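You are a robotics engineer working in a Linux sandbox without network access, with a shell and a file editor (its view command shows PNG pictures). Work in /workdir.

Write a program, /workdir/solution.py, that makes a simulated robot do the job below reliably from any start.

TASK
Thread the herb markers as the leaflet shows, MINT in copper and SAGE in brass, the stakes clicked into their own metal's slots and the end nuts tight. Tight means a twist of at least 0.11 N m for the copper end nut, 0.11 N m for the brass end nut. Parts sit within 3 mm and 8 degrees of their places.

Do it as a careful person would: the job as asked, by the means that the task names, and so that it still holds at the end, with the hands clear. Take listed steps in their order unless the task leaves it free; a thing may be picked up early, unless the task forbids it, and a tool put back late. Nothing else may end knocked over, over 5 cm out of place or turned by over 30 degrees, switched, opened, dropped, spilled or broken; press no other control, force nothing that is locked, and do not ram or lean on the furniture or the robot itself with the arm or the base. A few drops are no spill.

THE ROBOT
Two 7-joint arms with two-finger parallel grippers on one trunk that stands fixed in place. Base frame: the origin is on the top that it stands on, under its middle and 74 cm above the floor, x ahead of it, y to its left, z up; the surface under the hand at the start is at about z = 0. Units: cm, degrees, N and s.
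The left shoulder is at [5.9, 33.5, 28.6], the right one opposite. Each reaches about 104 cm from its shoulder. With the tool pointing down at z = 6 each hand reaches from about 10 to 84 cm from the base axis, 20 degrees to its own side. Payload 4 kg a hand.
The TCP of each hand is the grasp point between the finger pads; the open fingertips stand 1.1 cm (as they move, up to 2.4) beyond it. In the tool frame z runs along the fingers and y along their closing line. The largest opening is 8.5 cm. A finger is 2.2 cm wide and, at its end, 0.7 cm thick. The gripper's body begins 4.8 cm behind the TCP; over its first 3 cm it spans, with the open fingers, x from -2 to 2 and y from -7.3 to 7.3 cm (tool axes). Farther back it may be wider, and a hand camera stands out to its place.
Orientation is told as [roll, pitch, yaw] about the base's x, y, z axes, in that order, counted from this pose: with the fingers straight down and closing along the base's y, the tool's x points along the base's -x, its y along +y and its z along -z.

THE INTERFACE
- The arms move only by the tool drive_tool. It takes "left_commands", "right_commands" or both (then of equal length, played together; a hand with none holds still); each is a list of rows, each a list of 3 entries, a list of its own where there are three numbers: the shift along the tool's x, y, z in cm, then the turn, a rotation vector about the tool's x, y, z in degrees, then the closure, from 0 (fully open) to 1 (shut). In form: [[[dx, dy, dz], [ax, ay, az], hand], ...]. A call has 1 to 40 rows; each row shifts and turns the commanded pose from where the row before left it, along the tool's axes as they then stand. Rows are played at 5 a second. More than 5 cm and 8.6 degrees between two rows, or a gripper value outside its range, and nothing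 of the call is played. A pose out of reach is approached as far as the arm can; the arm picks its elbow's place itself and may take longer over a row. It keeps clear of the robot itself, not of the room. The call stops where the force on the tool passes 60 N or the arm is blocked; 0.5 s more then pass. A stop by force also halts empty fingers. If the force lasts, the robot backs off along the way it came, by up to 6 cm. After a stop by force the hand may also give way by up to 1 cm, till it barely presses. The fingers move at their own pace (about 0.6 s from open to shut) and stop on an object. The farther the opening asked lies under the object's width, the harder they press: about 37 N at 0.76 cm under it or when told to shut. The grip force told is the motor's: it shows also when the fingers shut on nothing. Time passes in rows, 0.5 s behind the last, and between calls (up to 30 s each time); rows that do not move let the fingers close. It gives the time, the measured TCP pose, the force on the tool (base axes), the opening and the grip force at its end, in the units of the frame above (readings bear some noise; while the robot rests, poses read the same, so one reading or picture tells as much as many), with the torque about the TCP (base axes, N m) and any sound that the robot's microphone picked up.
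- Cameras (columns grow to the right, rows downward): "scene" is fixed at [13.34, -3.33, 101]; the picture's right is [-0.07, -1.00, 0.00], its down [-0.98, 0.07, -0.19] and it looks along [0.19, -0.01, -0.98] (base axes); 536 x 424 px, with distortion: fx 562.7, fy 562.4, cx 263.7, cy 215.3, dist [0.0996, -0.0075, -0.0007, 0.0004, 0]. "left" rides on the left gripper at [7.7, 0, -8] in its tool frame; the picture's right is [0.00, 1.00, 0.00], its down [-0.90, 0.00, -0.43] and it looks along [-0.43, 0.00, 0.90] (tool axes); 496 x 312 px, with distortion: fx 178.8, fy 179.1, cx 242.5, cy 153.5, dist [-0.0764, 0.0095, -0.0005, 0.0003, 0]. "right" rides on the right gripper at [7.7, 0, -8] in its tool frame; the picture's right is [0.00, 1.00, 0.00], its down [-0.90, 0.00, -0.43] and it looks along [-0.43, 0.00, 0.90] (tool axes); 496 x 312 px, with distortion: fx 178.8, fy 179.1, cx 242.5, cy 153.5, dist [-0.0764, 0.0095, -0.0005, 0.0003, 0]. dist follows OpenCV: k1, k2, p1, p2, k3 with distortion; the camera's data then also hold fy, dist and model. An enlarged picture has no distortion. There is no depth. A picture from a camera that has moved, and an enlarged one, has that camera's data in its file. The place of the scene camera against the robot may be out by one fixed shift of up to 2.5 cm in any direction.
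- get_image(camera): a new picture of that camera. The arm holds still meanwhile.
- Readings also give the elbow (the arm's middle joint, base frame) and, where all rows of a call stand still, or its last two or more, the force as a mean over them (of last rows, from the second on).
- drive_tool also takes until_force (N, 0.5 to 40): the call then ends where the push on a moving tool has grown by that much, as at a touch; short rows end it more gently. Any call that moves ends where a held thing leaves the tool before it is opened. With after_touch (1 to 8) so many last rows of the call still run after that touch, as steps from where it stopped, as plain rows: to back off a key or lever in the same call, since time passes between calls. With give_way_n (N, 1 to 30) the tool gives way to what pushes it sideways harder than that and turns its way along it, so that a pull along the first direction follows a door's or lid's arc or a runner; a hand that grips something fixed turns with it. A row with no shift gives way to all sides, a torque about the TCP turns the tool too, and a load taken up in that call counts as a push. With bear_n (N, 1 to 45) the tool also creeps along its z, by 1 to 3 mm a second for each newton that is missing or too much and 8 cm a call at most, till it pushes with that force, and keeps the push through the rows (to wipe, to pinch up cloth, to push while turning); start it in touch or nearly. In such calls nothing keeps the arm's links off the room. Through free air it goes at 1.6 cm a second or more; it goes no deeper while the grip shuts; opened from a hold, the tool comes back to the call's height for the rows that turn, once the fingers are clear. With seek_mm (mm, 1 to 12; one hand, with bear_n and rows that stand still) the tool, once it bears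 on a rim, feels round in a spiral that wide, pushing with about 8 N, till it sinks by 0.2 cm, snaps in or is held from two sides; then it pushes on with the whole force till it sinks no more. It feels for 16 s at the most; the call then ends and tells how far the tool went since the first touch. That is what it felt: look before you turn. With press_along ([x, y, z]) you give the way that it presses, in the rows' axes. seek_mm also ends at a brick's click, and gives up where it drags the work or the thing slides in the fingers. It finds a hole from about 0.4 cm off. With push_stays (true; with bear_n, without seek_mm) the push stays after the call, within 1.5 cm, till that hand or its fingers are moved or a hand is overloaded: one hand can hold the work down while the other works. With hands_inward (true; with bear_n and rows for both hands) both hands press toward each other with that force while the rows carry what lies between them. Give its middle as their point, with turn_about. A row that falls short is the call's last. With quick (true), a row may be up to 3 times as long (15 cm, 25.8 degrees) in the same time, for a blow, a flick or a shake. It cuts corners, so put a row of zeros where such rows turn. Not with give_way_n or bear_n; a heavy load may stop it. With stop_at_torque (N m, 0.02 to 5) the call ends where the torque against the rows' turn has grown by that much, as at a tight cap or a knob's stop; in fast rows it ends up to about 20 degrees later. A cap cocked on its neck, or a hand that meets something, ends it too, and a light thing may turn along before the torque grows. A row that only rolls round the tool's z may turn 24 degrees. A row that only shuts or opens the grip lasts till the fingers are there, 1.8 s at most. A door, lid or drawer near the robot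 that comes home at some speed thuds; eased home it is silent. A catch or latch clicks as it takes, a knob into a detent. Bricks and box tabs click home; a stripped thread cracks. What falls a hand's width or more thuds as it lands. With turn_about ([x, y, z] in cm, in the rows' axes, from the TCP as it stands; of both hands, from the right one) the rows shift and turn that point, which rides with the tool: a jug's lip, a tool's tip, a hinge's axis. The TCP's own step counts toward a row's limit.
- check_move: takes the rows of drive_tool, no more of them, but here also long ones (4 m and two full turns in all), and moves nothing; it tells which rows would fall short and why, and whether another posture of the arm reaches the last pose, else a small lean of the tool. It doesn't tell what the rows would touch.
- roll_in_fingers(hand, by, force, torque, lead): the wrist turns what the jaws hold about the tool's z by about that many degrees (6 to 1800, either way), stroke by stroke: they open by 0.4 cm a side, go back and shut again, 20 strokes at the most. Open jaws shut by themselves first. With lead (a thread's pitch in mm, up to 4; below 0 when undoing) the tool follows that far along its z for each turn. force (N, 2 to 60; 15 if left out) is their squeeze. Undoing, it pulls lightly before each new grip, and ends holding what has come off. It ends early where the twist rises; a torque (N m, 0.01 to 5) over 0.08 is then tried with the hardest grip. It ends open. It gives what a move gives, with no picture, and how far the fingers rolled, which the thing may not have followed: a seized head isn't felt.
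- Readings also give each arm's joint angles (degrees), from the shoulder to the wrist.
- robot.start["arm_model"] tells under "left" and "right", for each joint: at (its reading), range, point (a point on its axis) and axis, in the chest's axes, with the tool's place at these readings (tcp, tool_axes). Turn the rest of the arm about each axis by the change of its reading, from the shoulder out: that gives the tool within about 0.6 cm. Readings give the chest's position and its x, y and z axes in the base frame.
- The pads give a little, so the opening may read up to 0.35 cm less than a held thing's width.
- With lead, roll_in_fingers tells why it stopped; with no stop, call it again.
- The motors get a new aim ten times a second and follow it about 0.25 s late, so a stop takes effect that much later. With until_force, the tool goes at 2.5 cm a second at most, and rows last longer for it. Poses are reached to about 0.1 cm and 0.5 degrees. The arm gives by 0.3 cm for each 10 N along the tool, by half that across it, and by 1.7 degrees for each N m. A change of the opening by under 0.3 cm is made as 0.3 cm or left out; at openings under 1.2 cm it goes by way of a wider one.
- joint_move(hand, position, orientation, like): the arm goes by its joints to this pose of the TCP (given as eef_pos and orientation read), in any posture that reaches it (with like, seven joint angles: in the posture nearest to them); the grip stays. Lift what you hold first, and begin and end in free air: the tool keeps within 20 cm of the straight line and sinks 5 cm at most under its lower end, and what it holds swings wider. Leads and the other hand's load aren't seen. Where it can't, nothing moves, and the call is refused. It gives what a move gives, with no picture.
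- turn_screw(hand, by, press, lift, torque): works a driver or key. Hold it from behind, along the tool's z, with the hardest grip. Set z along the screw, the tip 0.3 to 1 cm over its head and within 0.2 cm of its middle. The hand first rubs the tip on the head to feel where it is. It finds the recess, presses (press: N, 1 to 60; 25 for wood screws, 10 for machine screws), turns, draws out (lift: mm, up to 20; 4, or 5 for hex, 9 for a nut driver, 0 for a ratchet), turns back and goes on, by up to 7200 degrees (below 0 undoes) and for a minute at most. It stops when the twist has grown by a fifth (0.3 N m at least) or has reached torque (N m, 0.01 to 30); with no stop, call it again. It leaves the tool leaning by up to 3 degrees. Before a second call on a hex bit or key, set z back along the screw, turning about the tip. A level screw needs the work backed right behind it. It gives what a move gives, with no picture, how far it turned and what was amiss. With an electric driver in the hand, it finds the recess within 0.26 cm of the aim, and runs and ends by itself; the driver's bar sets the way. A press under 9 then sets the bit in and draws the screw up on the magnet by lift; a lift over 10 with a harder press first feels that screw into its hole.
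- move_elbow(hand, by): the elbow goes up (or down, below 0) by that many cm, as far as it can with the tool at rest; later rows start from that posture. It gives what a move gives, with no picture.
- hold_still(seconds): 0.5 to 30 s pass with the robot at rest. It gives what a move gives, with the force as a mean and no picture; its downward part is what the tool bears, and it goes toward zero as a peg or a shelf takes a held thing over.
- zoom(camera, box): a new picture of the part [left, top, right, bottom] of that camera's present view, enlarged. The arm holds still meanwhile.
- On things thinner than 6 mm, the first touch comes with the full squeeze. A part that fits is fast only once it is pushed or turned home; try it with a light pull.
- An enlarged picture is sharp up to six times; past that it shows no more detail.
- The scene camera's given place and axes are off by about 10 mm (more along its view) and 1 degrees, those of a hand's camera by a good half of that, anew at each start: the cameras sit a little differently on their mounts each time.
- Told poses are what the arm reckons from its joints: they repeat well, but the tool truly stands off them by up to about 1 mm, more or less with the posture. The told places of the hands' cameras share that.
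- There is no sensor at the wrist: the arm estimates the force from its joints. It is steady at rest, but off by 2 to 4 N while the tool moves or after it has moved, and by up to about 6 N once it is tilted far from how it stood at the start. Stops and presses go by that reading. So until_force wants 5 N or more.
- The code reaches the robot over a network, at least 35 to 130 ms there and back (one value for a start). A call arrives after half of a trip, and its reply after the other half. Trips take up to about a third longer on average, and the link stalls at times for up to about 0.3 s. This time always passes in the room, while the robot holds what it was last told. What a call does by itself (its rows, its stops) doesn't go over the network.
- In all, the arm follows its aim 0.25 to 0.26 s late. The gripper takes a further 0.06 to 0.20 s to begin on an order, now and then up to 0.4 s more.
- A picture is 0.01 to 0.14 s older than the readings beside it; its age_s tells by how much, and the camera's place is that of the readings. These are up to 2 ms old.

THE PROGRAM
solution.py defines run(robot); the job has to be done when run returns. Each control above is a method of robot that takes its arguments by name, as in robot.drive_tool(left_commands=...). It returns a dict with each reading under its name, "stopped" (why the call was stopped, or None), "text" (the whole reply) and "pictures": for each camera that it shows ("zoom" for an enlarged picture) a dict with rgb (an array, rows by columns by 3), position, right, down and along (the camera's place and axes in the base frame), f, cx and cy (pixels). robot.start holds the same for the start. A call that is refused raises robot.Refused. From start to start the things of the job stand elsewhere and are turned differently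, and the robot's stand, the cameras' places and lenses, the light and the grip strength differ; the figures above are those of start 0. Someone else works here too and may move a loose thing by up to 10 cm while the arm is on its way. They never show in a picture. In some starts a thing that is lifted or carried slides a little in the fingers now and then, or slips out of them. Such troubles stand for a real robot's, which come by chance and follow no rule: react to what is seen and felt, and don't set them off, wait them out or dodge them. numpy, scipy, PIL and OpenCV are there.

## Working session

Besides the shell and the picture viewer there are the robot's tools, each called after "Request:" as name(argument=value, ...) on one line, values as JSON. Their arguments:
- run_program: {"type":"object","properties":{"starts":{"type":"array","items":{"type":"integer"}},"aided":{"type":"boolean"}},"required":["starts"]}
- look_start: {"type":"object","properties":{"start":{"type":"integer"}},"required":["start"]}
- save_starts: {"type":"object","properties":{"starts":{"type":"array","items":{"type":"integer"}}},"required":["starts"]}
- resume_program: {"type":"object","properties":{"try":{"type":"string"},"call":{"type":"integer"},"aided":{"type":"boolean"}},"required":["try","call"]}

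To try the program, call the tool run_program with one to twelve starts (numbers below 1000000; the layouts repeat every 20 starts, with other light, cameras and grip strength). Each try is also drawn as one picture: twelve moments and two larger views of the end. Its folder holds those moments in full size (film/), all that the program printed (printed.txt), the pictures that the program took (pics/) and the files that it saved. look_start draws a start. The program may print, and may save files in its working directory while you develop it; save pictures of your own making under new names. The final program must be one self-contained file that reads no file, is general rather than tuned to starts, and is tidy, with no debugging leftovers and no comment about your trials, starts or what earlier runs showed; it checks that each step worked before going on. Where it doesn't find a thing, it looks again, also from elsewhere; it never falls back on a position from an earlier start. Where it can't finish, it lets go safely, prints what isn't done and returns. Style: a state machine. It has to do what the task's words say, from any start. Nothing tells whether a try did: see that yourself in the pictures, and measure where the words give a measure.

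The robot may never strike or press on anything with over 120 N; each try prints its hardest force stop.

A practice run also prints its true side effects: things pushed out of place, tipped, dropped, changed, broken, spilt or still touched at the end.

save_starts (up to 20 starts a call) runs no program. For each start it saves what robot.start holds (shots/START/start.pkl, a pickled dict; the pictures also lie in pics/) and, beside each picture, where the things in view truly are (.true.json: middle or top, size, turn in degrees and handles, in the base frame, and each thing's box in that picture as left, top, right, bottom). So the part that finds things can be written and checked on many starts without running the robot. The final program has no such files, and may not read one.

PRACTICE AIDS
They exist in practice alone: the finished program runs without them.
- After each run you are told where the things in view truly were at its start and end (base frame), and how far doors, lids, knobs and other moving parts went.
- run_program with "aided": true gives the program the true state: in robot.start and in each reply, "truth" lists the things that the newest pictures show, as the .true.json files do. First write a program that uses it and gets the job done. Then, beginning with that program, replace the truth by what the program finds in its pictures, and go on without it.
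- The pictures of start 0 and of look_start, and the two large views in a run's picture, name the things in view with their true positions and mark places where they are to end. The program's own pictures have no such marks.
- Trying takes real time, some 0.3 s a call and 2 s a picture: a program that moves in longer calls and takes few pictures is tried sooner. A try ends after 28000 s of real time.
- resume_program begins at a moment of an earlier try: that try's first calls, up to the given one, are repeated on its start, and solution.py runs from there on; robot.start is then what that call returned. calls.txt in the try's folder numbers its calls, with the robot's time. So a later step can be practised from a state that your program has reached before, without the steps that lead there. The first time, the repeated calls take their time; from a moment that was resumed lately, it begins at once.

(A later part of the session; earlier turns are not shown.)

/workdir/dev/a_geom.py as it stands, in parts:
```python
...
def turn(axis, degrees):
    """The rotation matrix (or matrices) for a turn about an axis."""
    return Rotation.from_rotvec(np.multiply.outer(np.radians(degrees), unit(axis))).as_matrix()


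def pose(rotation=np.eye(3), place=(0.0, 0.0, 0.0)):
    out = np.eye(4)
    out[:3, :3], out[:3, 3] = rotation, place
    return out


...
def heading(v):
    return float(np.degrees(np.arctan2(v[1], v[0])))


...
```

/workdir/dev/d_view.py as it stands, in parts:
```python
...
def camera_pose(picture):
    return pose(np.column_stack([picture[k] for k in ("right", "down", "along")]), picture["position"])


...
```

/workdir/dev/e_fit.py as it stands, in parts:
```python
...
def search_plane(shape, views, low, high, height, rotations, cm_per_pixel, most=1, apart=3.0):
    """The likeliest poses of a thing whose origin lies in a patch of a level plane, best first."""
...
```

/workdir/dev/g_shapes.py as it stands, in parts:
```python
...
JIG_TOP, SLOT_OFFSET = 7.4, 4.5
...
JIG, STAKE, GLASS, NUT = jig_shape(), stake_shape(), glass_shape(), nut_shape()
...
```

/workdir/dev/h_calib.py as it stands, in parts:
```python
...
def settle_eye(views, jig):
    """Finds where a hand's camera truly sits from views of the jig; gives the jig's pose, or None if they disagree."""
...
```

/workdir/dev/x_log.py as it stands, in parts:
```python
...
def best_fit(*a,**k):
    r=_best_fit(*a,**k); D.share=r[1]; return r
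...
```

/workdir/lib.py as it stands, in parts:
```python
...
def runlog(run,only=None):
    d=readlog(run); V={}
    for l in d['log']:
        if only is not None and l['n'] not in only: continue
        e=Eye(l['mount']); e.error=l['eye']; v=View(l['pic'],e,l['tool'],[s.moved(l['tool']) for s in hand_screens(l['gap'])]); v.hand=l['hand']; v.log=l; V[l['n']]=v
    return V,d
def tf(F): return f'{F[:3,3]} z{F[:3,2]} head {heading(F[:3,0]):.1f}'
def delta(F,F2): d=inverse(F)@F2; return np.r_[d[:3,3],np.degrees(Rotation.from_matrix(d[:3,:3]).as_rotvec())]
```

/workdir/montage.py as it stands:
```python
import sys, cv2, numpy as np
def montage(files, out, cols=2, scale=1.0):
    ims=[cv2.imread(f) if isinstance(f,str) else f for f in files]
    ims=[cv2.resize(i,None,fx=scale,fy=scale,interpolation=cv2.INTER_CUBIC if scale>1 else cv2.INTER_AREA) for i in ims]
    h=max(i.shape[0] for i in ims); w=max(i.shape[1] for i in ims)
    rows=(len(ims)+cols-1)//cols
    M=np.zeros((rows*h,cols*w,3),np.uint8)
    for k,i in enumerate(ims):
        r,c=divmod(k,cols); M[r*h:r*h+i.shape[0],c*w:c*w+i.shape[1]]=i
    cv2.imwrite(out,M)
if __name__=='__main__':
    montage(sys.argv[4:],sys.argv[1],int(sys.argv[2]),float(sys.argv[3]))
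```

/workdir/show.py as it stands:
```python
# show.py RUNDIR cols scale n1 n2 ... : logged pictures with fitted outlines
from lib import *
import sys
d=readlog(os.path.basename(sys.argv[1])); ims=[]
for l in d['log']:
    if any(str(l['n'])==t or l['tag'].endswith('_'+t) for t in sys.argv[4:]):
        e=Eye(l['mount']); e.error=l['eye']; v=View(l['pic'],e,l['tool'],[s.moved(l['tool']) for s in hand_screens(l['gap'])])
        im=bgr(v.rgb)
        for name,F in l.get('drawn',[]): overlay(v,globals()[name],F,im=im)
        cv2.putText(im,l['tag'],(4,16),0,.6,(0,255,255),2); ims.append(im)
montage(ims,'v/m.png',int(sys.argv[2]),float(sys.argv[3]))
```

Request:
run_program(starts=[0,1,2,3,5,6,7,8,9], aided=true)

```text
start 0: the program ran to its end; ended at 1851 s after 740 calls; force stops 0; side effects: none; picture: runs/020_start0/film.png
truly, at the start (base frame, cm): threading jig middle [38.7, -6.2, 3.7], turned 1.0 degrees; round glass bead middle [48.5, -35.2, 1.4], turned 125.0 degrees; teal letter bead middle [38.1, 18.9, 1.7], turned 172.0 degrees; pink letter bead middle [31.5, 16.4, 1.7], turned 53.0 degrees; yellow letter bead middle [33.8, 6.4, 1.3], turned 43.0 degrees; red letter bead middle [28.1, 22.8, 1.7], turned 85.0 degrees; round glass bead middle [37.9, -18.6, 0.6], turned -98.0 degrees; blue letter bead middle [46.9, 6.8, 0.9], turned 118.0 degrees; green letter bead middle [32.1, 11.6, 1.7], turned -154.0 degrees; orange letter bead middle [36.8, 15.0, 1.7], turned -122.0 degrees; purple letter bead middle [34.5, 27.4, 1.7], turned 97.0 degrees; copper marker stake middle [38.0, -23.5, 2.8], turned -90.0 degrees; copper end nut middle [43.4, -18.7, 0.9], turned -30.0 degrees; brass marker stake middle [38.0, -29.0, 2.8],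 turned -90.0 degrees; brass end nut middle [25.5, -29.9, 0.9], turned 120.0 degrees; white letter bead middle [42.4, 15.9, 1.7], turned -87.0 degrees
truly, at the end (base frame, cm): threading jig middle [38.7, -6.2, 3.7], turned 1.0 degrees; round glass bead middle [43.2, -6.1, 9.2], turned 57.0 degrees; teal letter bead middle [38.1, 18.9, 1.7], turned 172.0 degrees; pink letter bead middle [31.5, 16.4, 1.7], turned 53.0 degrees; yellow letter bead middle [33.8, 6.4, 1.3], turned 43.0 degrees; red letter bead middle [28.1, 22.8, 1.7], turned 85.0 degrees; round glass bead middle [34.2, -6.3, 9.2], turned -104.0 degrees; blue letter bead middle [48.0, 6.3, 0.9], turned 90.0 degrees; green letter bead middle [32.1, 11.6, 1.7], turned -154.0 degrees; orange letter bead middle [36.8, 15.0, 1.7], turned -122.0 degrees; purple letter bead middle [34.5, 27.4, 1.7], turned 97.0 degrees; copper marker stake middle [34.2, -6.2, 9.5], turned 0.0 degrees; copper end nut middle [43.4, -18.7, 0.9], turned -30.0 degrees; brass marker stake middle [43.2, -6.1, 9.5], turned 1.0 degrees; brass end nut middle [25.5, -29.9, 0.9], turned 120.0 degrees; teal t-shirt middle [43.0, -53.7, 3.2], its own corners (two of the hem, then the upper outer ends) [[43.5, -61.6, 0.1], [42.6, -54.4, 0.1], [52.8, -48.7, 0.1], [35.3, -59.2, 0.1]], the middle of its top edge [45.2, -45.3, 0.5], 20% lying open
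CALIBRATE: the views of the jig do not agree
CALIBRATE: the views of the jig do not agree
INSERT: the blade did not find the slot
PICK_PART: there is no way to grasp the E bead
Nothing is to be found for: E bead on the brass stake
Not done: E bead on the brass stake
Not done: T bead on the copper stake
Not done: G bead on the brass stake
Not done: N bead on the copper stake
Not done: A bead on the brass stake
Not done: I bead on the copper stake
Not done: S bead on the brass stake
Not done: M bead on the copper stake
Not done: copper end nut on the copper stake
Not done: brass end nut on the brass stake

start 1: the program ran to its end; ended at 288 s after 98 calls; force stops 0; side effects: none; picture: runs/020_start1/film.png
truly, at the start (base frame, cm): threading jig middle [27.6, -6.2, 3.7], turned 82.0 degrees; round glass bead middle [21.2, -33.1, 1.4], turned 96.0 degrees; teal letter bead middle [22.9, 29.2, 1.7], turned 6.0 degrees; pink letter bead middle [29.2, 10.3, 1.7], turned -99.0 degrees; yellow letter bead middle [20.7, 13.2, 1.7], turned -41.0 degrees; red letter bead middle [15.1, 29.5, 0.9], turned 77.0 degrees; round glass bead middle [21.1, -18.6, 0.6], turned 133.0 degrees; blue letter bead middle [32.3, 24.9, 1.7], turned 2.0 degrees; green letter bead middle [27.4, 19.3, 1.7], turned 120.0 degrees; orange letter bead middle [18.1, 21.5, 1.7], turned -6.0 degrees; purple letter bead middle [37.3, 23.1, 1.2], turned 24.0 degrees; copper marker stake middle [28.0, -23.5, 2.8], turned -90.0 degrees; copper end nut middle [35.5, -33.6, 1.7], turned -143.0 degrees; brass marker stake middle [28.0, -29.0, 2.8], turned -90.0 degrees; brass end nut middle [25.6, -38.4, 1.7], turned -51.0 degrees; leaflet middle [52.4, 4.5, 13.3], turned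 -89.0 degrees
truly, at the end (base frame, cm): threading jig middle [27.6, -6.2, 3.7], turned 82.0 degrees; round glass bead middle [21.2, -33.1, 1.4], turned 96.0 degrees; teal letter bead middle [22.9, 29.2, 1.7], turned 6.0 degrees; pink letter bead middle [29.2, 10.3, 1.7], turned -99.0 degrees; yellow letter bead middle [20.7, 13.2, 1.7], turned -41.0 degrees; red letter bead middle [15.1, 29.5, 0.9], turned 77.0 degrees; round glass bead middle [21.1, -18.6, 0.6], turned 133.0 degrees; blue letter bead middle [32.3, 24.9, 1.7], turned 2.0 degrees; green letter bead middle [27.4, 19.3, 1.7], turned 120.0 degrees; orange letter bead middle [18.1, 21.5, 1.7], turned -6.0 degrees; purple letter bead middle [37.3, 23.1, 1.2], turned 24.0 degrees; copper marker stake middle [27.0, -10.7, 9.5], turned 82.0 degrees; copper end nut middle [35.5, -33.6, 1.7], turned -143.0 degrees; brass marker stake middle [44.1, -36.2, 0.8], turned 180.0 degrees; brass end nut middle [25.6, -38.4, 1.7], turned -51.0 degrees; purple cloth middle [41.8, 43.3, 1.6], its own corners [[38.3, 54.5, 0.1], [32.9, 41.1, 1.3], [39.1, 27.6, 2.2], [52.8, 45.7, 0.1]], 37% lying open
HAND_OVER: there is no place to hand the stake over
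HAND_OVER: there is no place to hand the stake over
HAND_OVER: there is no place to hand the stake over
HAND_OVER: there is no place to hand the stake over
HAND_OVER: there is no place to hand the stake over
HAND_OVER: there is no place to hand the stake over
HAND_OVER: there is no place to hand the stake over
HAND_OVER: there is no place to hand the stake over
HAND_OVER: there is no place to hand the stake over
HAND_OVER: there is no place to hand the stake over
HAND_OVER: there is no place to hand the stake over
HAND_OVER: there is no place to hand the stake over
Not done: brass stake in its slot
Not done: glass bead on the copper stake
Not done: glass bead on the brass stake
Not done: E bead on the brass stake
Not done: T bead on the copper stake
Not done: G bead on the brass stake
Not done: N bead on the copper stake
Not done: A bead on the brass stake
Not done: I bead on the copper stake
Not done: S bead on the brass stake
Not done: M bead on the copper stake
Not done: copper end nut on the copper stake
Not done: brass end nut on the brass stake

start 2: the program ran to its end; ended at 285 s after 100 calls; force stops 0; side effects: none; picture: runs/020_start2/film.png
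truly, at the start (base frame, cm): threading jig middle [23.5, -5.4, 3.7], turned -136.0 degrees; round glass bead middle [18.8, -33.2, 1.4], turned 25.0 degrees; teal letter bead middle [33.6, 20.0, 0.9], turned 70.0 degrees; pink letter bead middle [20.2, 19.5, 1.7], turned -95.0 degrees; yellow letter bead middle [28.5, 25.7, 1.7], turned -163.0 degrees; red letter bead middle [25.2, 21.1, 1.7], turned -96.0 degrees; round glass bead middle [16.7, -39.8, 1.4], turned -180.0 degrees; blue letter bead middle [13.6, 10.0, 1.7], turned -137.0 degrees; green letter bead middle [24.1, 30.9, 1.2], turned -161.0 degrees; orange letter bead middle [22.0, 14.9, 1.7], turned -117.0 degrees; purple letter bead middle [11.7, 13.6, 0.9], turned -4.0 degrees; copper marker stake middle [23.0, -23.5, 2.8], turned -90.0 degrees; copper end nut middle [20.8, -38.3, 1.7], turned 6.0 degrees; brass marker stake middle [23.0, -29.0, 2.8], turned -90.0 degrees; brass end nut middle [21.1, -18.0, 0.8], turned -11.0 degrees; leaflet middle [46.8, -0.1, 13.3], turned -90.0 degrees
truly, at the end (base frame, cm): threading jig middle [23.5, -5.4, 3.7], turned -137.0 degrees; round glass bead middle [18.8, -33.2, 1.4], turned 25.0 degrees; teal letter bead middle [33.6, 20.0, 0.9], turned 70.0 degrees; pink letter bead middle [20.2, 19.5, 1.7], turned -95.0 degrees; yellow letter bead middle [28.5, 25.7, 1.7], turned -163.0 degrees; red letter bead middle [25.2, 21.1, 1.7], turned -96.0 degrees; round glass bead middle [16.7, -39.8, 1.4], turned -180.0 degrees; blue letter bead middle [13.6, 10.0, 1.7], turned -137.0 degrees; green letter bead middle [24.1, 30.9, 1.2], turned -161.0 degrees; orange letter bead middle [22.0, 14.9, 1.7], turned -117.0 degrees; purple letter bead middle [11.7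, 13.6, 0.9], turned -4.0 degrees; copper marker stake middle [26.7, -2.3, 9.5], turned 43.0 degrees; copper end nut middle [20.8, -38.3, 1.7], turned 6.0 degrees; brass marker stake middle [43.4, -36.2, 0.8], turned 178.0 degrees; brass end nut middle [21.1, -18.0, 0.8], turned -11.0 degrees; purple cloth middle [36.8, 43.3, 1.6], its own corners [[33.3, 54.5, 0.1], [27.9, 41.1, 1.3], [34.1, 27.6, 2.2], [47.8, 45.7, 0.1]], 37% lying open
HAND_OVER: there is no place to hand the stake over
HAND_OVER: there is no place to hand the stake over
HAND_OVER: there is no place to hand the stake over
HAND_OVER: there is no place to hand the stake over
HAND_OVER: there is no place to hand the stake over
HAND_OVER: there is no place to hand the stake over
HAND_OVER: there is no place to hand the stake over
HAND_OVER: there is no place to hand the stake over
HAND_OVER: there is no place to hand the stake over
HAND_OVER: there is no place to hand the stake over
HAND_OVER: there is no place to hand the stake over
HAND_OVER: there is no place to hand the stake over
Not done: brass stake in its slot
Not done: glass bead on the copper stake
Not done: glass bead on the brass stake
Not done: E bead on the brass stake
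Not done: T bead on the copper stake
Not done: G bead on the brass stake
Not done: N bead on the copper stake
Not done: A bead on the brass stake
Not done: I bead on the copper stake
Not done: S bead on the brass stake
Not done: M bead on the copper stake
Not done: copper end nut on the copper stake
Not done: brass end nut on the brass stake

start 3: the program ran to its end; ended at 1418 s after 616 calls; force stops 0; side effects: none; picture: runs/020_start3/film.png
truly, at the start (base frame, cm): threading jig middle [30.3, 0.3, 3.7], turned 54.0 degrees; round glass bead middle [42.3, -36.2, 0.6], turned 81.0 degrees; teal letter bead middle [39.4, 25.6, 1.7], turned -124.0 degrees; pink letter bead middle [20.9, 28.4, 0.9], turned -100.0 degrees; yellow letter bead middle [33.9, 30.0, 1.7], turned -174.0 degrees; red letter bead middle [25.4, 19.5, 1.7], turned -17.0 degrees; round glass bead middle [26.0, -36.4, 0.6], turned -95.0 degrees; blue letter bead middle [26.5, 15.2, 1.7], turned 168.0 degrees; green letter bead middle [35.1, 36.7, 0.9], turned 177.0 degrees; orange letter bead middle [25.3, 36.1, 0.9], turned 155.0 degrees; purple letter bead middle [32.5, 21.2, 1.7], turned -51.0 degrees; copper marker stake middle [33.0, -18.5, 2.8], turned -90.0 degrees; copper end nut middle [24.0, -29.9, 1.7], turned -153.0 degrees; brass marker stake middle [33.0, -24.0, 2.8], turned -90.0 degrees; brass end nut middle [24.3, -13.6, 0.9], turned -146.0 degrees; white letter bead middle [37.4, 20.9, 1.7], turned -87.0 degrees
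truly, at the end (base frame, cm): threading jig middle [30.2, 0.4, 3.7], turned 54.0 degrees; round glass bead middle [32.8, 4.0, 9.2], turned 67.0 degrees; teal letter bead middle [27.5, -3.1, 10.7], turned 144.0 degrees; pink letter bead middle [27.5, -3.2, 12.5], turned -127.0 degrees; yellow letter bead middle [27.5, -3.1, 14.3], turned 144.0 degrees; red letter bead middle [27.5, -3.2, 16.1], turned -35.0 degrees; round glass bead middle [27.5, -3.2, 9.2], turned -31.0 degrees; blue letter bead middle [32.9, 4.0, 10.7], turned -125.0 degrees; green letter bead middle [32.9, 4.0, 12.5], turned 54.0 degrees; orange letter bead middle [32.9, 4.0, 14.3], turned 54.0 degrees; purple letter bead middle [32.9, 4.0, 16.1], turned -37.0 degrees; copper marker stake middle [27.5, -3.2, 9.5], turned 54.0 degrees; copper end nut middle [27.5, -3.2, 17.9], turned 2.0 degrees; brass marker stake middle [32.9, 4.0, 9.5], turned 54.0 degrees; brass end nut middle [32.9, 4.0, 17.9], turned 78.0 degrees; teal t-shirt middle [38.0, -48.7, 3.2], its own corners (two of the hem, then the upper outer ends) [[38.5, -56.6, 0.1], [37.6, -49.4, 0.1], [47.8, -43.7, 0.1], [30.3, -54.2, 0.1]], the middle of its top edge [40.2, -40.3, 0.5], 20% lying open
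PICK_PART: the fingers did not close on the M bead

start 5: the program ran to its end; ended at 1459 s after 902 calls; force stops 0; side effects: none; picture: runs/020_start5/film.png
truly, at the start (base frame, cm): threading jig middle [25.1, -1.9, 3.7], turned -52.0 degrees; round glass bead middle [18.4, -27.7, 1.4], turned -69.0 degrees; teal letter bead middle [28.6, 32.6, 1.7], turned 36.0 degrees; pink letter bead middle [23.7, 34.0, 1.7], turned 62.0 degrees; yellow letter bead middle [24.4, 14.7, 1.7], turned -157.0 degrees; red letter bead middle [38.1, 16.5, 0.9], turned -71.0 degrees; round glass bead middle [15.6, -15.9, 0.9], turned 90.0 degrees; blue letter bead middle [17.5, 11.2, 0.9], turned -144.0 degrees; green letter bead middle [16.4, 19.5, 0.9], turned -62.0 degrees; orange letter bead middle [20.9, 23.7, 1.7], turned 125.0 degrees; purple letter bead middle [19.4, 14.9, 1.7], turned -108.0 degrees; copper marker stake middle [28.0, -18.5, 2.8], turned -90.0 degrees; copper end nut middle [29.1, -36.6, 0.8], turned -177.0 degrees; brass marker stake middle [28.0, -24.0, 2.8], turned -90.0 degrees; brass end nut middle [22.0, -33.4, 1.7], turned 75.0 degrees; leaflet middle [51.9, 1.6, 13.3], turned -91.0 degrees
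truly, at the end (base frame, cm): threading jig middle [25.1, -1.9, 3.7], turned -52.0 degrees; round glass bead middle [27.8, -5.4, 9.2], turned -67.0 degrees; teal letter bead middle [22.4, 1.6, 10.7], turned -51.0 degrees; pink letter bead middle [22.4, 1.7, 12.5], turned -51.0 degrees; yellow letter bead middle [22.4, 1.7, 14.3], turned -141.0 degrees; red letter bead middle [36.0, 8.1, 0.9], turned -120.0 degrees; round glass bead middle [22.4, 1.6, 9.2], turned 45.0 degrees; blue letter bead middle [27.9, -5.5, 10.7], turned -141.0 degrees; green letter bead middle [27.9, -5.5, 12.5], turned -51.0 degrees; orange letter bead middle [27.9, -5.4, 14.3], turned 129.0 degrees; purple letter bead middle [27.9, -5.4, 16.1], turned -51.0 degrees; copper marker stake middle [22.4, 1.7, 9.5], turned 128.0 degrees; copper end nut middle [29.1, -36.6, 0.8], turned -177.0 degrees; brass marker stake middle [27.9, -5.4, 9.5], turned 128.0 degrees; brass end nut middle [22.0, -33.4, 1.7], turned 75.0 degrees; teal t-shirt middle [33.0, -48.7, 3.2], its own corners (two of the hem, then the upper outer ends) [[33.4, -56.6, 0.1], [32.6, -49.4, 0.1], [42.8, -43.8, 0.1], [25.3, -54.2, 0.1]], the middle of its top edge [35.2, -40.3, 0.5], 20% lying open
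Not done: M bead on the copper stake
Not done: copper end nut on the copper stake
Not done: brass end nut on the brass stake

start 6: the program ran to its end; ended at 1114 s after 494 calls; force stops 0; side effects: none; picture: runs/020_start6/film.png
truly, at the start (base frame, cm): threading jig middle [35.1, -7.4, 3.7], turned -97.0 degrees; round glass bead middle [34.7, -39.4, 1.4], turned -30.0 degrees; teal letter bead middle [31.4, 26.1, 1.7], turned -124.0 degrees; pink letter bead middle [21.7, 14.7, 0.9], turned 72.0 degrees; yellow letter bead middle [42.9, 10.8, 0.9], turned -80.0 degrees; red letter bead middle [31.4, 5.5, 0.9], turned -33.0 degrees; round glass bead middle [20.1, -25.3, 0.9], turned 77.0 degrees; blue letter bead middle [25.3, 6.3, 0.9], turned -170.0 degrees; green letter bead middle [34.6, 31.0, 0.9], turned -56.0 degrees; orange letter bead middle [24.2, 28.6, 1.7], turned 155.0 degrees; purple letter bead middle [25.7, 13.9, 1.7], turned 1.0 degrees; copper marker stake middle [33.0, -23.5, 2.8], turned -90.0 degrees; copper end nut middle [30.0, -32.4, 1.7], turned -75.0 degrees; brass marker stake middle [33.0, -29.0, 2.8], turned -90.0 degrees; brass end nut middle [42.1, -39.9, 1.7], turned -104.0 degrees; leaflet middle [56.1, 0.9, 13.3], turned -91.0 degrees
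truly, at the end (base frame, cm): threading jig middle [35.1, -7.4, 3.7], turned -97.0 degrees; round glass bead middle [34.6, -11.9, 9.2], turned 24.0 degrees; teal letter bead middle [35.6, -3.0, 10.7], turned 174.0 degrees; pink letter bead middle [21.7, 14.7, 0.9], turned 72.0 degrees; yellow letter bead middle [42.9, 10.8, 0.9], turned -80.0 degrees; red letter bead middle [31.4, 5.5, 0.9], turned -33.0 degrees; round glass bead middle [35.7, -3.0, 9.2], turned -79.0 degrees; blue letter bead middle [34.5, -11.9, 10.7], turned -95.0 degrees; green letter bead middle [34.6, 31.0, 0.9], turned -56.0 degrees; orange letter bead middle [24.2, 28.6, 1.7], turned 155.0 degrees; purple letter bead middle [25.7, 13.9, 1.7], turned 1.0 degrees; copper marker stake middle [35.7, -2.9, 9.5], turned 82.0 degrees; copper end nut middle [30.0, -32.4, 1.7], turned -75.0 degrees; brass marker stake middle [34.5, -11.9, 9.5], turned -97.0 degrees; brass end nut middle [42.1, -39.9, 1.7], turned -104.0 degrees; purple cloth middle [46.8, 43.3, 1.6], its own corners [[43.3, 54.5, 0.1], [37.9, 41.1, 1.3], [44.1, 27.6, 2.2], [57.8, 45.7, 0.1]], 37% lying open
PICK_PART: there is no way to grasp the G bead
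PICK_PART: there is no way to grasp the G bead
PICK_PART: there is no way to grasp the G bead
PICK_PART: there is no way to grasp the G bead
PICK_PART: there is no way to grasp the G bead
PICK_PART: there is no way to grasp the G bead
PICK_PART: there is no way to grasp the G bead
PICK_PART: there is no way to grasp the G bead
PICK_PART: there is no way to grasp the G bead
PICK_PART: there is no way to grasp the G bead
PICK_PART: there is no way to grasp the G bead
PICK_PART: there is no way to grasp the G bead
Not done: G bead on the brass stake
Not done: N bead on the copper stake
Not done: A bead on the brass stake
Not done: I bead on the copper stake
Not done: S bead on the brass stake
Not done: M bead on the copper stake
Not done: copper end nut on the copper stake
Not done: brass end nut on the brass stake

start 7: the program ran to its end; ended at 1308 s after 540 calls; force stops 0; side effects: none; picture: runs/020_start7/film.png
truly, at the start (base frame, cm): threading jig middle [39.2, 0.6, 3.7], turned -156.0 degrees; round glass bead middle [43.8, -13.9, 0.6], turned 57.0 degrees; teal letter bead middle [45.7, 24.4, 1.7], turned -138.0 degrees; pink letter bead middle [26.6, 21.3, 0.9], turned 84.0 degrees; yellow letter bead middle [31.7, 15.8, 1.7], turned -78.0 degrees; red letter bead middle [27.6, 13.3, 1.4], turned -122.0 degrees; round glass bead middle [35.4, -15.0, 0.9], turned 177.0 degrees; blue letter bead middle [39.3, 9.8, 0.9], turned 13.0 degrees; green letter bead middle [38.7, 29.6, 1.7], turned -166.0 degrees; orange letter bead middle [34.5, 22.6, 1.7], turned 17.0 degrees; purple letter bead middle [34.6, 32.9, 1.7], turned 88.0 degrees; copper marker stake middle [38.6, -19.4, 2.8], turned -90.0 degrees; copper end nut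 middle [26.2, -18.3, 0.9], turned -3.0 degrees; brass marker stake middle [38.6, -24.9, 2.8], turned -90.0 degrees; brass end nut middle [42.5, -28.9, 1.7], turned 168.0 degrees; white letter bead middle [43.1, 20.2, 1.7], turned -88.0 degrees
truly, at the end (base frame, cm): threading jig middle [39.3, 0.5, 3.7], turned -156.0 degrees; round glass bead middle [43.4, 2.4, 9.2], turned 91.0 degrees; teal letter bead middle [43.4, 2.4, 10.7], turned -155.0 degrees; pink letter bead middle [43.3, 2.4, 12.5], turned -64.0 degrees; yellow letter bead middle [43.4, 2.5, 14.3], turned -64.0 degrees; red letter bead middle [43.4, 2.5, 16.1], turned -64.0 degrees; round glass bead middle [35.2, -1.3, 9.2], turned 36.0 degrees; blue letter bead middle [35.1, -1.3, 10.7], turned 26.0 degrees; green letter bead middle [35.1, -1.3, 12.5], turned -154.0 degrees; orange letter bead middle [35.1, -1.3, 14.3], turned 26.0 degrees; purple letter bead middle [35.2, -1.3, 16.1], turned 25.0 degrees; copper marker stake middle [43.4, 2.4, 9.5], turned 24.0 degrees; copper end nut middle [43.4, 2.4, 17.9], turned 15.0 degrees; brass marker stake middle [35.2, -1.3, 9.5], turned 24.0 degrees; brass end nut middle [35.2, -1.3, 17.9], turned 89.0 degrees; teal t-shirt middle [43.0, -48.7, 3.2], its own corners (two of the hem, then the upper outer ends) [[43.5, -56.6, 0.1], [42.6, -49.4, 0.1], [52.8, -43.7, 0.1], [35.3, -54.2, 0.1]], the middle of its top edge [45.2, -40.3, 0.5], 20% lying open

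start 8: the program ran to its end; ended at 404 s after 163 calls; force stops 0; side effects: none; picture: runs/020_start8/film.png
truly, at the start (base frame, cm): threading jig middle [29.5, 7.5, 3.7], turned -14.0 degrees; teal letter bead middle [16.4, 40.2, 0.9], turned -98.0 degrees; pink letter bead middle [19.6, 19.0, 1.7], turned -9.0 degrees; yellow letter bead middle [24.2, 24.8, 1.7], turned -53.0 degrees; red letter bead middle [28.1, 20.3, 1.7], turned -84.0 degrees; round glass bead middle [37.2, -9.3, 0.9], turned -177.0 degrees; blue letter bead middle [15.3, 26.5, 0.9], turned -113.0 degrees; green letter bead middle [26.5, 36.1, 1.7], turned 69.0 degrees; orange letter bead middle [36.5, 16.5, 0.9], turned -164.0 degrees; purple letter bead middle [23.0, 37.3, 1.7], turned -162.0 degrees; copper marker stake middle [28.0, -13.5, 2.8], turned -90.0 degrees; copper end nut middle [26.6, -31.1, 0.9], turned -137.0 degrees; brass marker stake middle [28.0, -19.0, 2.8], turned -90.0 degrees; brass end nut middle [39.8, -15.3, 0.9], turned -104.0 degrees; leaflet middle [52.7, 11.4, 13.3], turned -89.0 degrees; grey letter bead middle [32.4, 20.7, 1.7], turned -80.0 degrees
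truly, at the end (base frame, cm): threading jig middle [29.5, 7.5, 3.7], turned -14.0 degrees; round glass bead middle [17.1, -22.2, 1.4], turned 39.0 degrees; teal letter bead middle [16.4, 40.2, 0.9], turned -98.0 degrees; pink letter bead middle [19.6, 19.0, 1.7], turned -9.0 degrees; yellow letter bead middle [24.2, 24.8, 1.7], turned -53.0 degrees; red letter bead middle [28.1, 20.3, 1.7], turned -84.0 degrees; round glass bead middle [37.2, -9.3, 0.9], turned -177.0 degrees; blue letter bead middle [15.3, 26.5, 0.9], turned -113.0 degrees; green letter bead middle [26.5, 36.1, 1.7], turned 69.0 degrees; orange letter bead middle [36.5, 16.5, 0.9], turned -164.0 degrees; purple letter bead middle [23.0, 37.3, 1.7], turned -162.0 degrees; copper marker stake middle [17.4, 2.0, 0.8], turned -157.0 degrees; copper end nut middle [26.6, -31.1, 0.9], turned -137.0 degrees; brass marker stake middle [28.0, -19.0, 2.8], turned -90.0 degrees; brass end nut middle [39.8, -15.3, 0.9], turned -104.0 degrees; teal t-shirt middle [33.0, -43.7, 3.2], its own corners (two of the hem, then the upper outer ends) [[33.5, -51.6, 0.1], [32.6, -44.4, 0.1], [42.8, -38.7, 0.1], [25.3, -49.2, 0.1]], the middle of its top edge [35.2, -35.3, 0.5], 20% lying open
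CALIBRATE: the views of the jig do not agree
CALIBRATE: the views of the jig do not agree
CALIBRATE: the views of the jig do not agree
INSERT: the jig is not where it was
INSERT: the jig is not where it was
INSERT: the jig is not where it was
INSERT: the jig is not where it was
INSERT: the jig is not where it was
INSERT: the jig is not where it was
INSERT: the jig is not where it was
INSERT: the jig is not where it was
INSERT: the jig is not where it was
INSERT: the jig is not where it was
INSERT: the jig is not where it was
INSERT: the jig is not where it was
Not done: copper stake in its slot
Not done: brass stake in its slot
Not done: glass bead on the copper stake
Not done: glass bead on the brass stake
Not done: E bead on the brass stake
Not done: T bead on the copper stake
Not done: G bead on the brass stake
Not done: N bead on the copper stake
Not done: A bead on the brass stake
Not done: I bead on the copper stake
Not done: S bead on the brass stake
Not done: M bead on the copper stake
Not done: copper end nut on the copper stake
Not done: brass end nut on the brass stake

start 9: the program ran to its end; ended at 276 s after 99 calls; force stops 0; side effects: none; picture: runs/020_start9/film.png
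truly, at the start (base frame, cm): threading jig middle [28.9, -2.1, 3.7], turned -19.0 degrees; teal letter bead middle [16.5, 28.6, 1.2], turned 126.0 degrees; pink letter bead middle [23.3, 28.4, 1.7], turned -91.0 degrees; yellow letter bead middle [18.3, 16.1, 1.7], turned 53.0 degrees; red letter bead middle [16.7, 20.0, 1.2], turned 0.0 degrees; round glass bead middle [39.3, -41.1, 0.6], turned 166.0 degrees; blue letter bead middle [27.8, 12.6, 1.7], turned 16.0 degrees; green letter bead middle [28.3, 16.3, 1.7], turned 27.0 degrees; orange letter bead middle [23.8, 22.7, 1.7], turned 26.0 degrees; purple letter bead middle [22.2, 17.1, 1.7], turned -36.0 degrees; copper marker stake middle [28.0, -23.5, 2.8], turned -90.0 degrees; copper end nut middle [28.4, -37.9, 1.7], turned 14.0 degrees; brass marker stake middle [28.0, -29.0, 2.8], turned -90.0 degrees; brass end nut middle [23.0, -33.1, 1.7], turned 116.0 degrees; leaflet middle [53.1, -7.7, 13.3], turned -90.0 degrees; grey letter bead middle [32.4, 10.7, 1.7], turned -80.0 degrees
truly, at the end (base frame, cm): threading jig middle [28.9, -2.1, 3.7], turned -19.0 degrees; round glass bead middle [17.3, -19.3, 1.0], turned -178.0 degrees; teal letter bead middle [16.5, 28.6, 1.2], turned 126.0 degrees; pink letter bead middle [23.3, 28.4, 1.7], turned -91.0 degrees; yellow letter bead middle [18.3, 16.1, 1.7], turned 53.0 degrees; red letter bead middle [16.7, 20.0, 1.2], turned 0.0 degrees; round glass bead middle [39.3, -41.1, 0.6], turned 166.0 degrees; blue letter bead middle [27.8, 12.6, 1.7], turned 16.0 degrees; green letter bead middle [28.3, 16.3, 1.7], turned 27.0 degrees; orange letter bead middle [23.8, 22.7, 1.7], turned 26.0 degrees; purple letter bead middle [22.2, 17.1, 1.7], turned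 -36.0 degrees; copper marker stake middle [24.6, -0.7, 9.5], turned -20.0 degrees; copper end nut middle [28.4, -37.9, 1.7], turned 14.0 degrees; brass marker stake middle [48.0, -42.1, 0.8], turned -180.0 degrees; brass end nut middle [23.0, -33.1, 1.7], turned 116.0 degrees; purple cloth middle [41.7, 43.4, 1.6], its own corners [[38.3, 54.6, 0.1], [32.9, 41.1, 1.3], [39.1, 27.6, 2.2], [52.8, 45.7, 0.1]], 37% lying open
HAND_OVER: there is no place to hand the stake over
HAND_OVER: there is no place to hand the stake over
HAND_OVER: there is no place to hand the stake over
HAND_OVER: there is no place to hand the stake over
HAND_OVER: there is no place to hand the stake over
HAND_OVER: there is no place to hand the stake over
HAND_OVER: there is no place to hand the stake over
HAND_OVER: there is no place to hand the stake over
HAND_OVER: there is no place to hand the stake over
HAND_OVER: there is no place to hand the stake over
HAND_OVER: there is no place to hand the stake over
HAND_OVER: there is no place to hand the stake over
Not done: brass stake in its slot
Not done: glass bead on the copper stake
Not done: glass bead on the brass stake
Not done: E bead on the brass stake
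Not done: T bead on the copper stake
Not done: G bead on the brass stake
Not done: N bead on the copper stake
Not done: A bead on the brass stake
Not done: I bead on the copper stake
Not done: S bead on the brass stake
Not done: M bead on the copper stake
Not done: copper end nut on the copper stake
Not done: brass end nut on the brass stake
```

```bash
cd /workdir; python3 summ.py 020 | cut -c1-420 | awk '{k=$0; gsub(/[0-9]+/,"",k); if (k!=p) print; p=k}'
```

```text
020_start0:
   [CALIBRATE@12: the views of the jig do not agree]
   [CALIBRATE@27: the views of the jig do not agree] |CuSt |BrSt seek[-0.25,-0.12,-0.16]
   [INSERT@138: the blade did not find the slot] seek[0.07,0.12,-6.27] |gl |gl unrec@193 search@198 unrec@200 unrec@205 |E unrec@235 search@240 unrec@242 unrec@246 unrec@250 unrec@255 unrec@260 unrec@264 search@270 unrec@273 unrec@277 unrec@282 search@286 unrec@289 unrec@294 unrec@299 unrec@304 search@309 unrec@311 unrec@315 unrec@319 search@324 unrec@327 unrec@331 unrec@335 unrec@339 unrec@344 unrec@348 unrec@353 se
   [PICK_PART@496: there is no way to grasp the E bead] search@497 set_down@512 unrec@518 search@522 unrec@524 unrec@528 unrec@532 search@536 search@538 unrec@540 unrec@544 search@548 search@551 unrec@554 unrec@558 unrec@563 unrec@568 search@574 unrec@577 unrec@581 search@585 unrec@587 unrec@591 unrec@595 unrec@600 unrec@604 unrec@608 unrec@612 search@616 search@620 unrec@622 unrec@627 search@631 unrec@634 unrec@640 
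   peak MB 335 cpu 397
020_start1: |CuSt |BrSt
   [HAND_OVER@92: there is no place to hand the stake over]
   peak MB 332 cpu 88
020_start2: |CuSt |BrSt
   [HAND_OVER@94: there is no place to hand the stake over]
   peak MB 336 cpu 87
020_start3: |CuSt |BrSt search@85 search@87 search@89 search@92 search@94 search@96 search@98 seek[-0.03,0.27,-6.26] |gl set_down@161 |gl |E |T |G set_down@274 |N unrec@305 search@310 set_down@325 |A set_down@368 |I |S |M
   [PICK_PART@452: the fingers did not close on the M bead] search@460 |CuNut set_down@500 |BrNut unrec@542 search@547 unrec@549 set_down@570 |
   peak MB 339 cpu 226
020_start5: |CuSt |BrSt seek[-0.23,0.14,-6.33] |gl set_down@134 |gl set_down@181 |E |T |G set_down@277 |N set_down@322 |A set_down@365 |I |S |M set_down@458 set_down@477 set_down@496 set_down@515 set_down@534 set_down@553 set_down@572 set_down@591 set_down@610 set_down@629 set_down@648 set_down@667 set_down@686 set_down@705 set_down@724 set_down@743 set_down@762 set_down@781 set_down@800 set_down@819 set_down@838 set
   peak MB 338 cpu 198
020_start6: |CuSt |BrSt |gl set_down@140 |gl |E |T |G unrec@249 search@254 unrec@257 unrec@262 search@267 unrec@269 unrec@274 search@278 unrec@286 unrec@291 unrec@296 search@300 unrec@302 unrec@307 unrec@311 unrec@317 unrec@321 unrec@325 unrec@330 unrec@335 unrec@340 unrec@345 search@350 unrec@353 unrec@357 unrec@362 search@371 unrec@374 unrec@378 unrec@383 search@391 unrec@394 unrec@399 unrec@404 search@408
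   [PICK_PART@416: there is no way to grasp the G bead] search@417
   [PICK_PART@493: there is no way to grasp the G bead]
   peak MB 335 cpu 283
020_start7: |CuSt seek[-0.04,0.03,-6.39] |BrSt seek[0.03,0.09,-6.4] |gl |gl set_down@155 set_down@173 |E set_down@219 set_down@240 |T |G |N set_down@333 |A |I |S |M |CuNut |BrNut |
   peak MB 336 cpu 169
020_start8:
   [CALIBRATE@12: the views of the jig do not agree]
   [CALIBRATE@42: the views of the jig do not agree] |CuSt
   [INSERT@106: the jig is not where it was]
   peak MB 339 cpu 103
020_start9: |CuSt |BrSt
   [HAND_OVER@92: there is no place to hand the stake over]
   peak MB 336 cpu 88
```

```bash
cd /workdir && grep -h "settle_eye\|track_jig\|SETBACK" runs/020_start8/trace.txt | head -24 | cut -c1-170; grep -h "settle_eye" runs/020_start0/trace.txt; sed -n '/HAND_OVER after #48/,/INSERT after/p' runs/020_start1/trace.txt | cut -c1-170;  python3 show.py runs/020_start8 4 0.68 14 16 18 20 22 24 112 113
```

```text
    settle_eye: None
    track_jig: moved 0.15297766420815287 share 0.68 [28.99  7.58  7.4 ] z[0. 0. 1.] head 166.1
  SETBACK the views of the jig do not agree
    settle_eye: None
    track_jig: moved 0.014952371311686459 share 0.67 [28.99  7.57  7.4 ] z[0. 0. 1.] head 166.1
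  SETBACK the views of the jig do not agree
    settle_eye: None
    track_jig: moved 0.05696765872729033 share 0.67 [28.95  7.56  7.4 ] z[0. 0. 1.] head 166.2
  SETBACK the views of the jig do not agree
    settle_eye: [29.04  7.79  7.4 ] z[0. 0. 1.] head 165.7 eye [-0.2   0.06 -0.37 -0.04 -0.03  0.29]
    settle_eye: [29.52  7.49  7.4 ] z[0. 0. 1.] head 166.0 eye [ 0.27 -0.01  0.33 -0.08 -0.24 -0.25]
    track_jig: moved None share 0.32 [29.52  7.49  7.4 ] z[0. 0. 1.] head 166.0
    track_jig: moved None share 0.71 [29.52  7.49  7.4 ] z[0. 0. 1.] head 166.0
  SETBACK the jig is not where it was
    track_jig: moved None share 0.32 [29.52  7.49  7.4 ] z[0. 0. 1.] head 166.0
    track_jig: moved None share 0.56 [29.52  7.49  7.4 ] z[0. 0. 1.] head 166.0
  SETBACK the jig is not where it was
    track_jig: moved None share 0.32 [29.52  7.49  7.4 ] z[0. 0. 1.] head 166.0
    track_jig: moved None share 0.52 [29.52  7.49  7.4 ] z[0. 0. 1.] head 166.0
  SETBACK the jig is not where it was
    track_jig: moved None share 0.32 [29.52  7.49  7.4 ] z[0. 0. 1.] head 166.0
    track_jig: moved None share 0.56 [29.52  7.49  7.4 ] z[0. 0. 1.] head 166.0
  SETBACK the jig is not where it was
    track_jig: moved None share 0.32 [29.52  7.49  7.4 ] z[0. 0. 1.] head 166.0
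    settle_eye: None
    settle_eye: None
    settle_eye: [38.62 -6.08  7.4 ] z[0. 0. 1.] head 179.9 eye [ 0.36  0.01 -0.49 -0.01 -0.24  1.2 ]
    settle_eye: [38.81 -6.18  7.4 ] z[0. 0. 1.] head -178.7 eye [-0.16  0.11 -0.31 -0.11  0.23 -0.32]
== HAND_OVER after #48 t=184 : copper stake in its slot
  #49 t=197 joint_move right  -> [ 30.43 -18.84  24.  ] z[-0.27  0.58 -0.77] yaw 115 gap 1.8 F[0.5 1.8 0. ] 
  #50 t=198 drive_tool left  -> [39.98 40.02 32.01] z[ 0.  0. -1.] yaw 60 gap 3.0 F[-1.3 -0.5 -1.4] 
  #51 t=203 joint_move left  -> [ 26.37 -10.1   37.39] z[ 0.25 -0.52 -0.82] yaw 25 gap 3.0 F[ 0.4 -0.9  0.7] 
  #52 t=204 joint_move left  -> [ 26.28 -10.03  34.41] z[ 0.25 -0.52 -0.82] yaw 25 gap 3.0 F[-0.4 -0.8  1.7] 
  #53 zoom right
  #54 zoom left
    offered_stake: share 0.75 change [-0.01  0.04  0.22 -0.23 -0.14  0.13] foot moved [-0.05  0.1   0.18]
  #55 t=205 drive_tool left  -> [ 26.66 -10.72  33.34] z[ 0.24 -0.52 -0.82] yaw 25 gap 3.0 F[-0.9 -0.1  1.4] 
  #56 t=209 drive_tool left {'until_force': 6.0} -> [ 28.48 -14.71  27.18] z[ 0.24 -0.52 -0.82] yaw 25 gap 3.0 F[-0.1 -0.6  0.6] 
  #57 t=210 drive_tool left  -> [ 28.49 -14.7   27.17] z[ 0.24 -0.52 -0.82] yaw 25 gap 0.48 F[ 0.1 -0.5  0.5] 
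  #58 t=211 drive_tool right  -> [ 30.43 -18.83  24.  ] z[-0.27  0.58 -0.77] yaw 115 gap 3.48 F[0.6 1.8 0.4] 
  #59 t=213 drive_tool right  -> [ 32.07 -22.37  28.71] z[-0.27  0.58 -0.77] yaw 115 gap 3.48 F[-0.1 -0.8  1.7] 
== INSERT after #59 t=213 : copper stake in its slot
```

View /workdir/v/m.png

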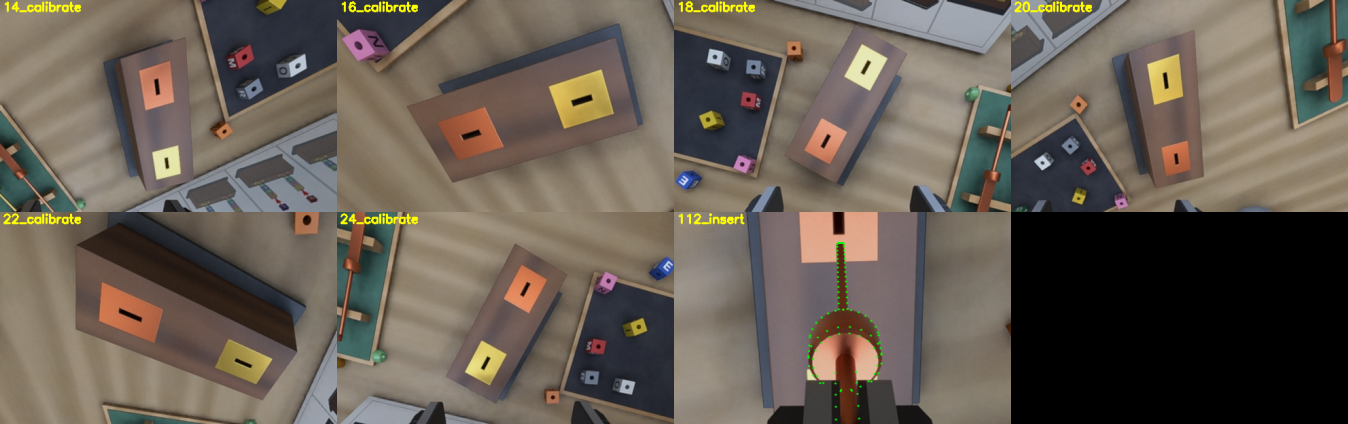

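```bash
cd /workdir && cat > t42.py <<'E'
from lib import *
for run,jig,ns in (('020_start8',pose(turn(Z,166.1),(28.99,7.58,7.4)),(14,16,18,20,22,24)),('020_start0',pose(turn(Z,180.5),(38.3,-6.1,7.4)),range(13,25))):
    V,d=runlog(run,ns); vs=list(V.values()); eye=vs[0].eye; eye.error=np.eye(4)
    for view in vs:
        view.eye=eye
        yaws = heading(jig[:3, 0]) + np.arange(-3, 3.1, 1.5)
        seeds = [search_plane(JIG, [view], jig[:2, 3] - 11, jig[:2, 3] + 11, height, turn(Z, yaws), 0.12)[0] for height in JIG_TOP + np.linspace(-1.4, 1.4, 5)]
        F,s=best_fit(JIG, seeds, [view], (1, 1, 1, 2, 2, 3), (0.3, 0.2, 0.1, 0.05))
        print(view.log['n'],round(s,2),delta(jig,F), 'told vs mount',delta(view.told,camera_pose(view.log['pic'])))
    J=settle_eye(vs,jig); print(J is not None and tf(J),delta(np.eye(4),eye.error))
E
python3 t42.py; head -30 runs/020_start8/trace.txt | cut -c1-160
```

```text
14 0.93 [-0.55 -0.26 -1.27  0.07 -0.41 -0.2 ] told vs mount [ 0.05 -0.06  0.01 -0.01  0.03 -0.03]
16 0.91 [-0.58  0.02 -1.17 -0.21 -0.77 -0.09] told vs mount [ 0.   -0.21 -0.11  0.03  0.08 -0.06]
18 0.9 [-0.99 -0.26 -1.12 -0.46  0.34  0.16] told vs mount [-0.05 -0.18 -0.    0.02  0.04 -0.1 ]
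20 0.94 [-0.36 -0.02 -1.26 -0.68  0.33 -0.08] told vs mount [-0.13 -0.16 -0.06  0.11  0.02 -0.07]
22 0.96 [-0.79  0.24 -1.03  0.09 -0.77 -0.25] told vs mount [ 0.08 -0.17 -0.06  0.01 -0.01  0.01]
24 0.93 [-0.07 -0.04 -1.1   0.6  -0.21  0.15] told vs mount [-0.02  0.04 -0.03  0.   -0.02  0.01]
[29.47  7.58  7.4 ] z[0. 0. 1.] head 165.8 [-0.31  0.37 -1.14 -0.28  0.39  0.41]
14 0.9 [-0.46  0.64 -1.16  0.76 -0.37  0.53] told vs mount [0.04 0.06 0.04 0.03 0.01 0.02]
16 0.88 [ 0.12  0.21 -1.25  0.02 -0.18  0.66] told vs mount [ 0.16  0.09  0.06 -0.01  0.06  0.03]
18 0.86 [-0.6  -0.4  -1.24  0.54 -0.03  0.63] told vs mount [ 0.2   0.14  0.05 -0.04  0.05  0.09]
20 0.92 [-0.42 -0.46 -1.12  0.09  0.42  0.6 ] told vs mount [ 0.2  -0.04  0.    0.02  0.08 -0.01]
22 0.93 [-0.18  0.93 -1.04 -0.05  0.34  0.93] told vs mount [ 0.1   0.04  0.08 -0.05  0.03  0.06]
24 0.86 [-0.45  0.55 -1.19  0.57 -0.05  0.63] told vs mount [0.02 0.02 0.04 0.   0.02 0.01]
[38.75 -6.2   7.4 ] z[0. 0. 1.] head -179.0 [ 0.45  0.18 -1.22 -0.13 -0.03  0.16]
== SURVEY after #0 t=0 : copper stake in its slot
  #1 t=4 joint_move right  -> [ 40.   -40.02  31.98] z[ 0.  0. -1.] yaw -90 gap 8.51 F[ 0.5  1.6 -0.5] 
  #2 t=6 joint_move left  -> [35.76 23.01 35.7 ] z[-0.19 -0.   -0.98] yaw -0 gap 8.51 F[0.5 0.5 0.7] 
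  #3 zoom left
  #4 get_image left
  #5 t=9 joint_move left  -> [40.01 39.96 31.99] z[ 0.  0. -1.] yaw 60 gap 8.51 F[-0.6  0.  -0.3] 
  #6 t=12 joint_move right  -> [ 35.83 -23.02  35.65] z[-0.19  0.   -0.98] yaw -0 gap 8.51 F[ 0.9  0.  -1.4] 
  #7 zoom right
  #8 get_image right
  #9 t=14 joint_move right  -> [ 40.   -40.07  32.03] z[ 0.  0. -1.] yaw -60 gap 8.51 F[ 0.8  1.1 -1.6] 
  #10 t=19 joint_move left  -> [36.74 -0.02 35.66] z[-0.19  0.   -0.98] yaw -0 gap 8.51 F[-0.8 -0.3  0.1] 
  #11 zoom left
  #12 get_image left
    find_fixtures: jig [29.13  7.6   7.4 ] z[0. 0. 1.] head 166.1 boards ['[26.25 28.6   0.8 ] z[0. 0. 1.] head 0.2', '[ 27.92 -20.     0.8 ] z[-0. -0.  1.] hea
  cpu 24.7
== CALIBRATE after #12 t=19 : copper stake in its slot
  #13 t=46 joint_move left  -> [28.92 -0.37 19.05] z[ 0.  0. -1.] yaw -30 gap 8.51 F[0.2 0.2 0.3] 
  #14 zoom left
  #15 t=60 joint_move left  -> [33.29  0.8  18.97] z[-0. -0. -1.] yaw -120 gap 8.51 F[-0.2  0.   0. ] 
  #16 zoom left
  #17 t=63 joint_move left  -> [21.12  5.46 16.29] z[ 0.41  0.11 -0.91] yaw -165 gap 8.51 F[-0.4 -0.7 -0.1] 
  #18 zoom left
  #19 t=68 joint_move left  -> [29.32 15.56 19.01] z[ 0.  0. -1.] yaw 150 gap 8.51 F[-1.4 -0.5  0.2] 
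  #20 zoom left
  #21 t=74 joint_move left  -> [35.74  9.8  19.64] z[ 0.09 -0.33 -0.94] yaw -75 gap 8.51 F[ 1.  -0.5  0.2] 
  #22 zoom left
  #23 t=87 joint_move left  -> [36.37  9.54 17.04] z[-0.33 -0.09 -0.94] yaw 15 gap 8.51 F[0.4 0.9 0.6] 
  #24 zoom left
    settle_eye: None
  #25 t=93 joint_move left  -> [34.93  7.56 35.74] z[-0.19 -0.   -0.98] yaw -0 gap 8.51 F[0.4 0.8 0.4] 
```

```bash
cd /workdir && cat > t42.py <<'E'
from lib import *
_ls=optimize.least_squares
def ls(*a,**k):
    r=_ls(*a,**k); print('  ',r.status,r.nfev,round(r.cost,1),round(np.sqrt(np.mean(r.fun**2)),2)); return r
optimize.least_squares=ls
for run,jig,ns in (('020_start8',pose(turn(Z,166.1),(29.13,7.6,7.4)),(14,16,18,20,22,24)),):
    V,d=runlog(run,ns); vs=list(V.values()); eye=vs[0].eye
    for view in vs: view.eye=eye
    for J0 in (jig,jig@pose(turn(Z,180)),jig@pose(turn(X,.01))):
        eye.error=np.eye(4); J=settle_eye(vs,J0); print(J is not None and tf(J),delta(np.eye(4),eye.error))
E
python3 t42.py
```

```text
   2 10 4.1 0.47
[29.47  7.58  7.4 ] z[0. 0. 1.] head 165.9 [-0.32  0.37 -1.13 -0.27  0.43  0.38]
   2 10 4.1 0.47
[29.47  7.58  7.4 ] z[0. 0. 1.] head -14.1 [-0.32  0.37 -1.13 -0.27  0.43  0.38]
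   3 11 4.1 0.47
[29.47  7.58  7.4 ] z[0. 0. 1.] head 165.9 [-0.32  0.37 -1.13 -0.27  0.43  0.38]
```

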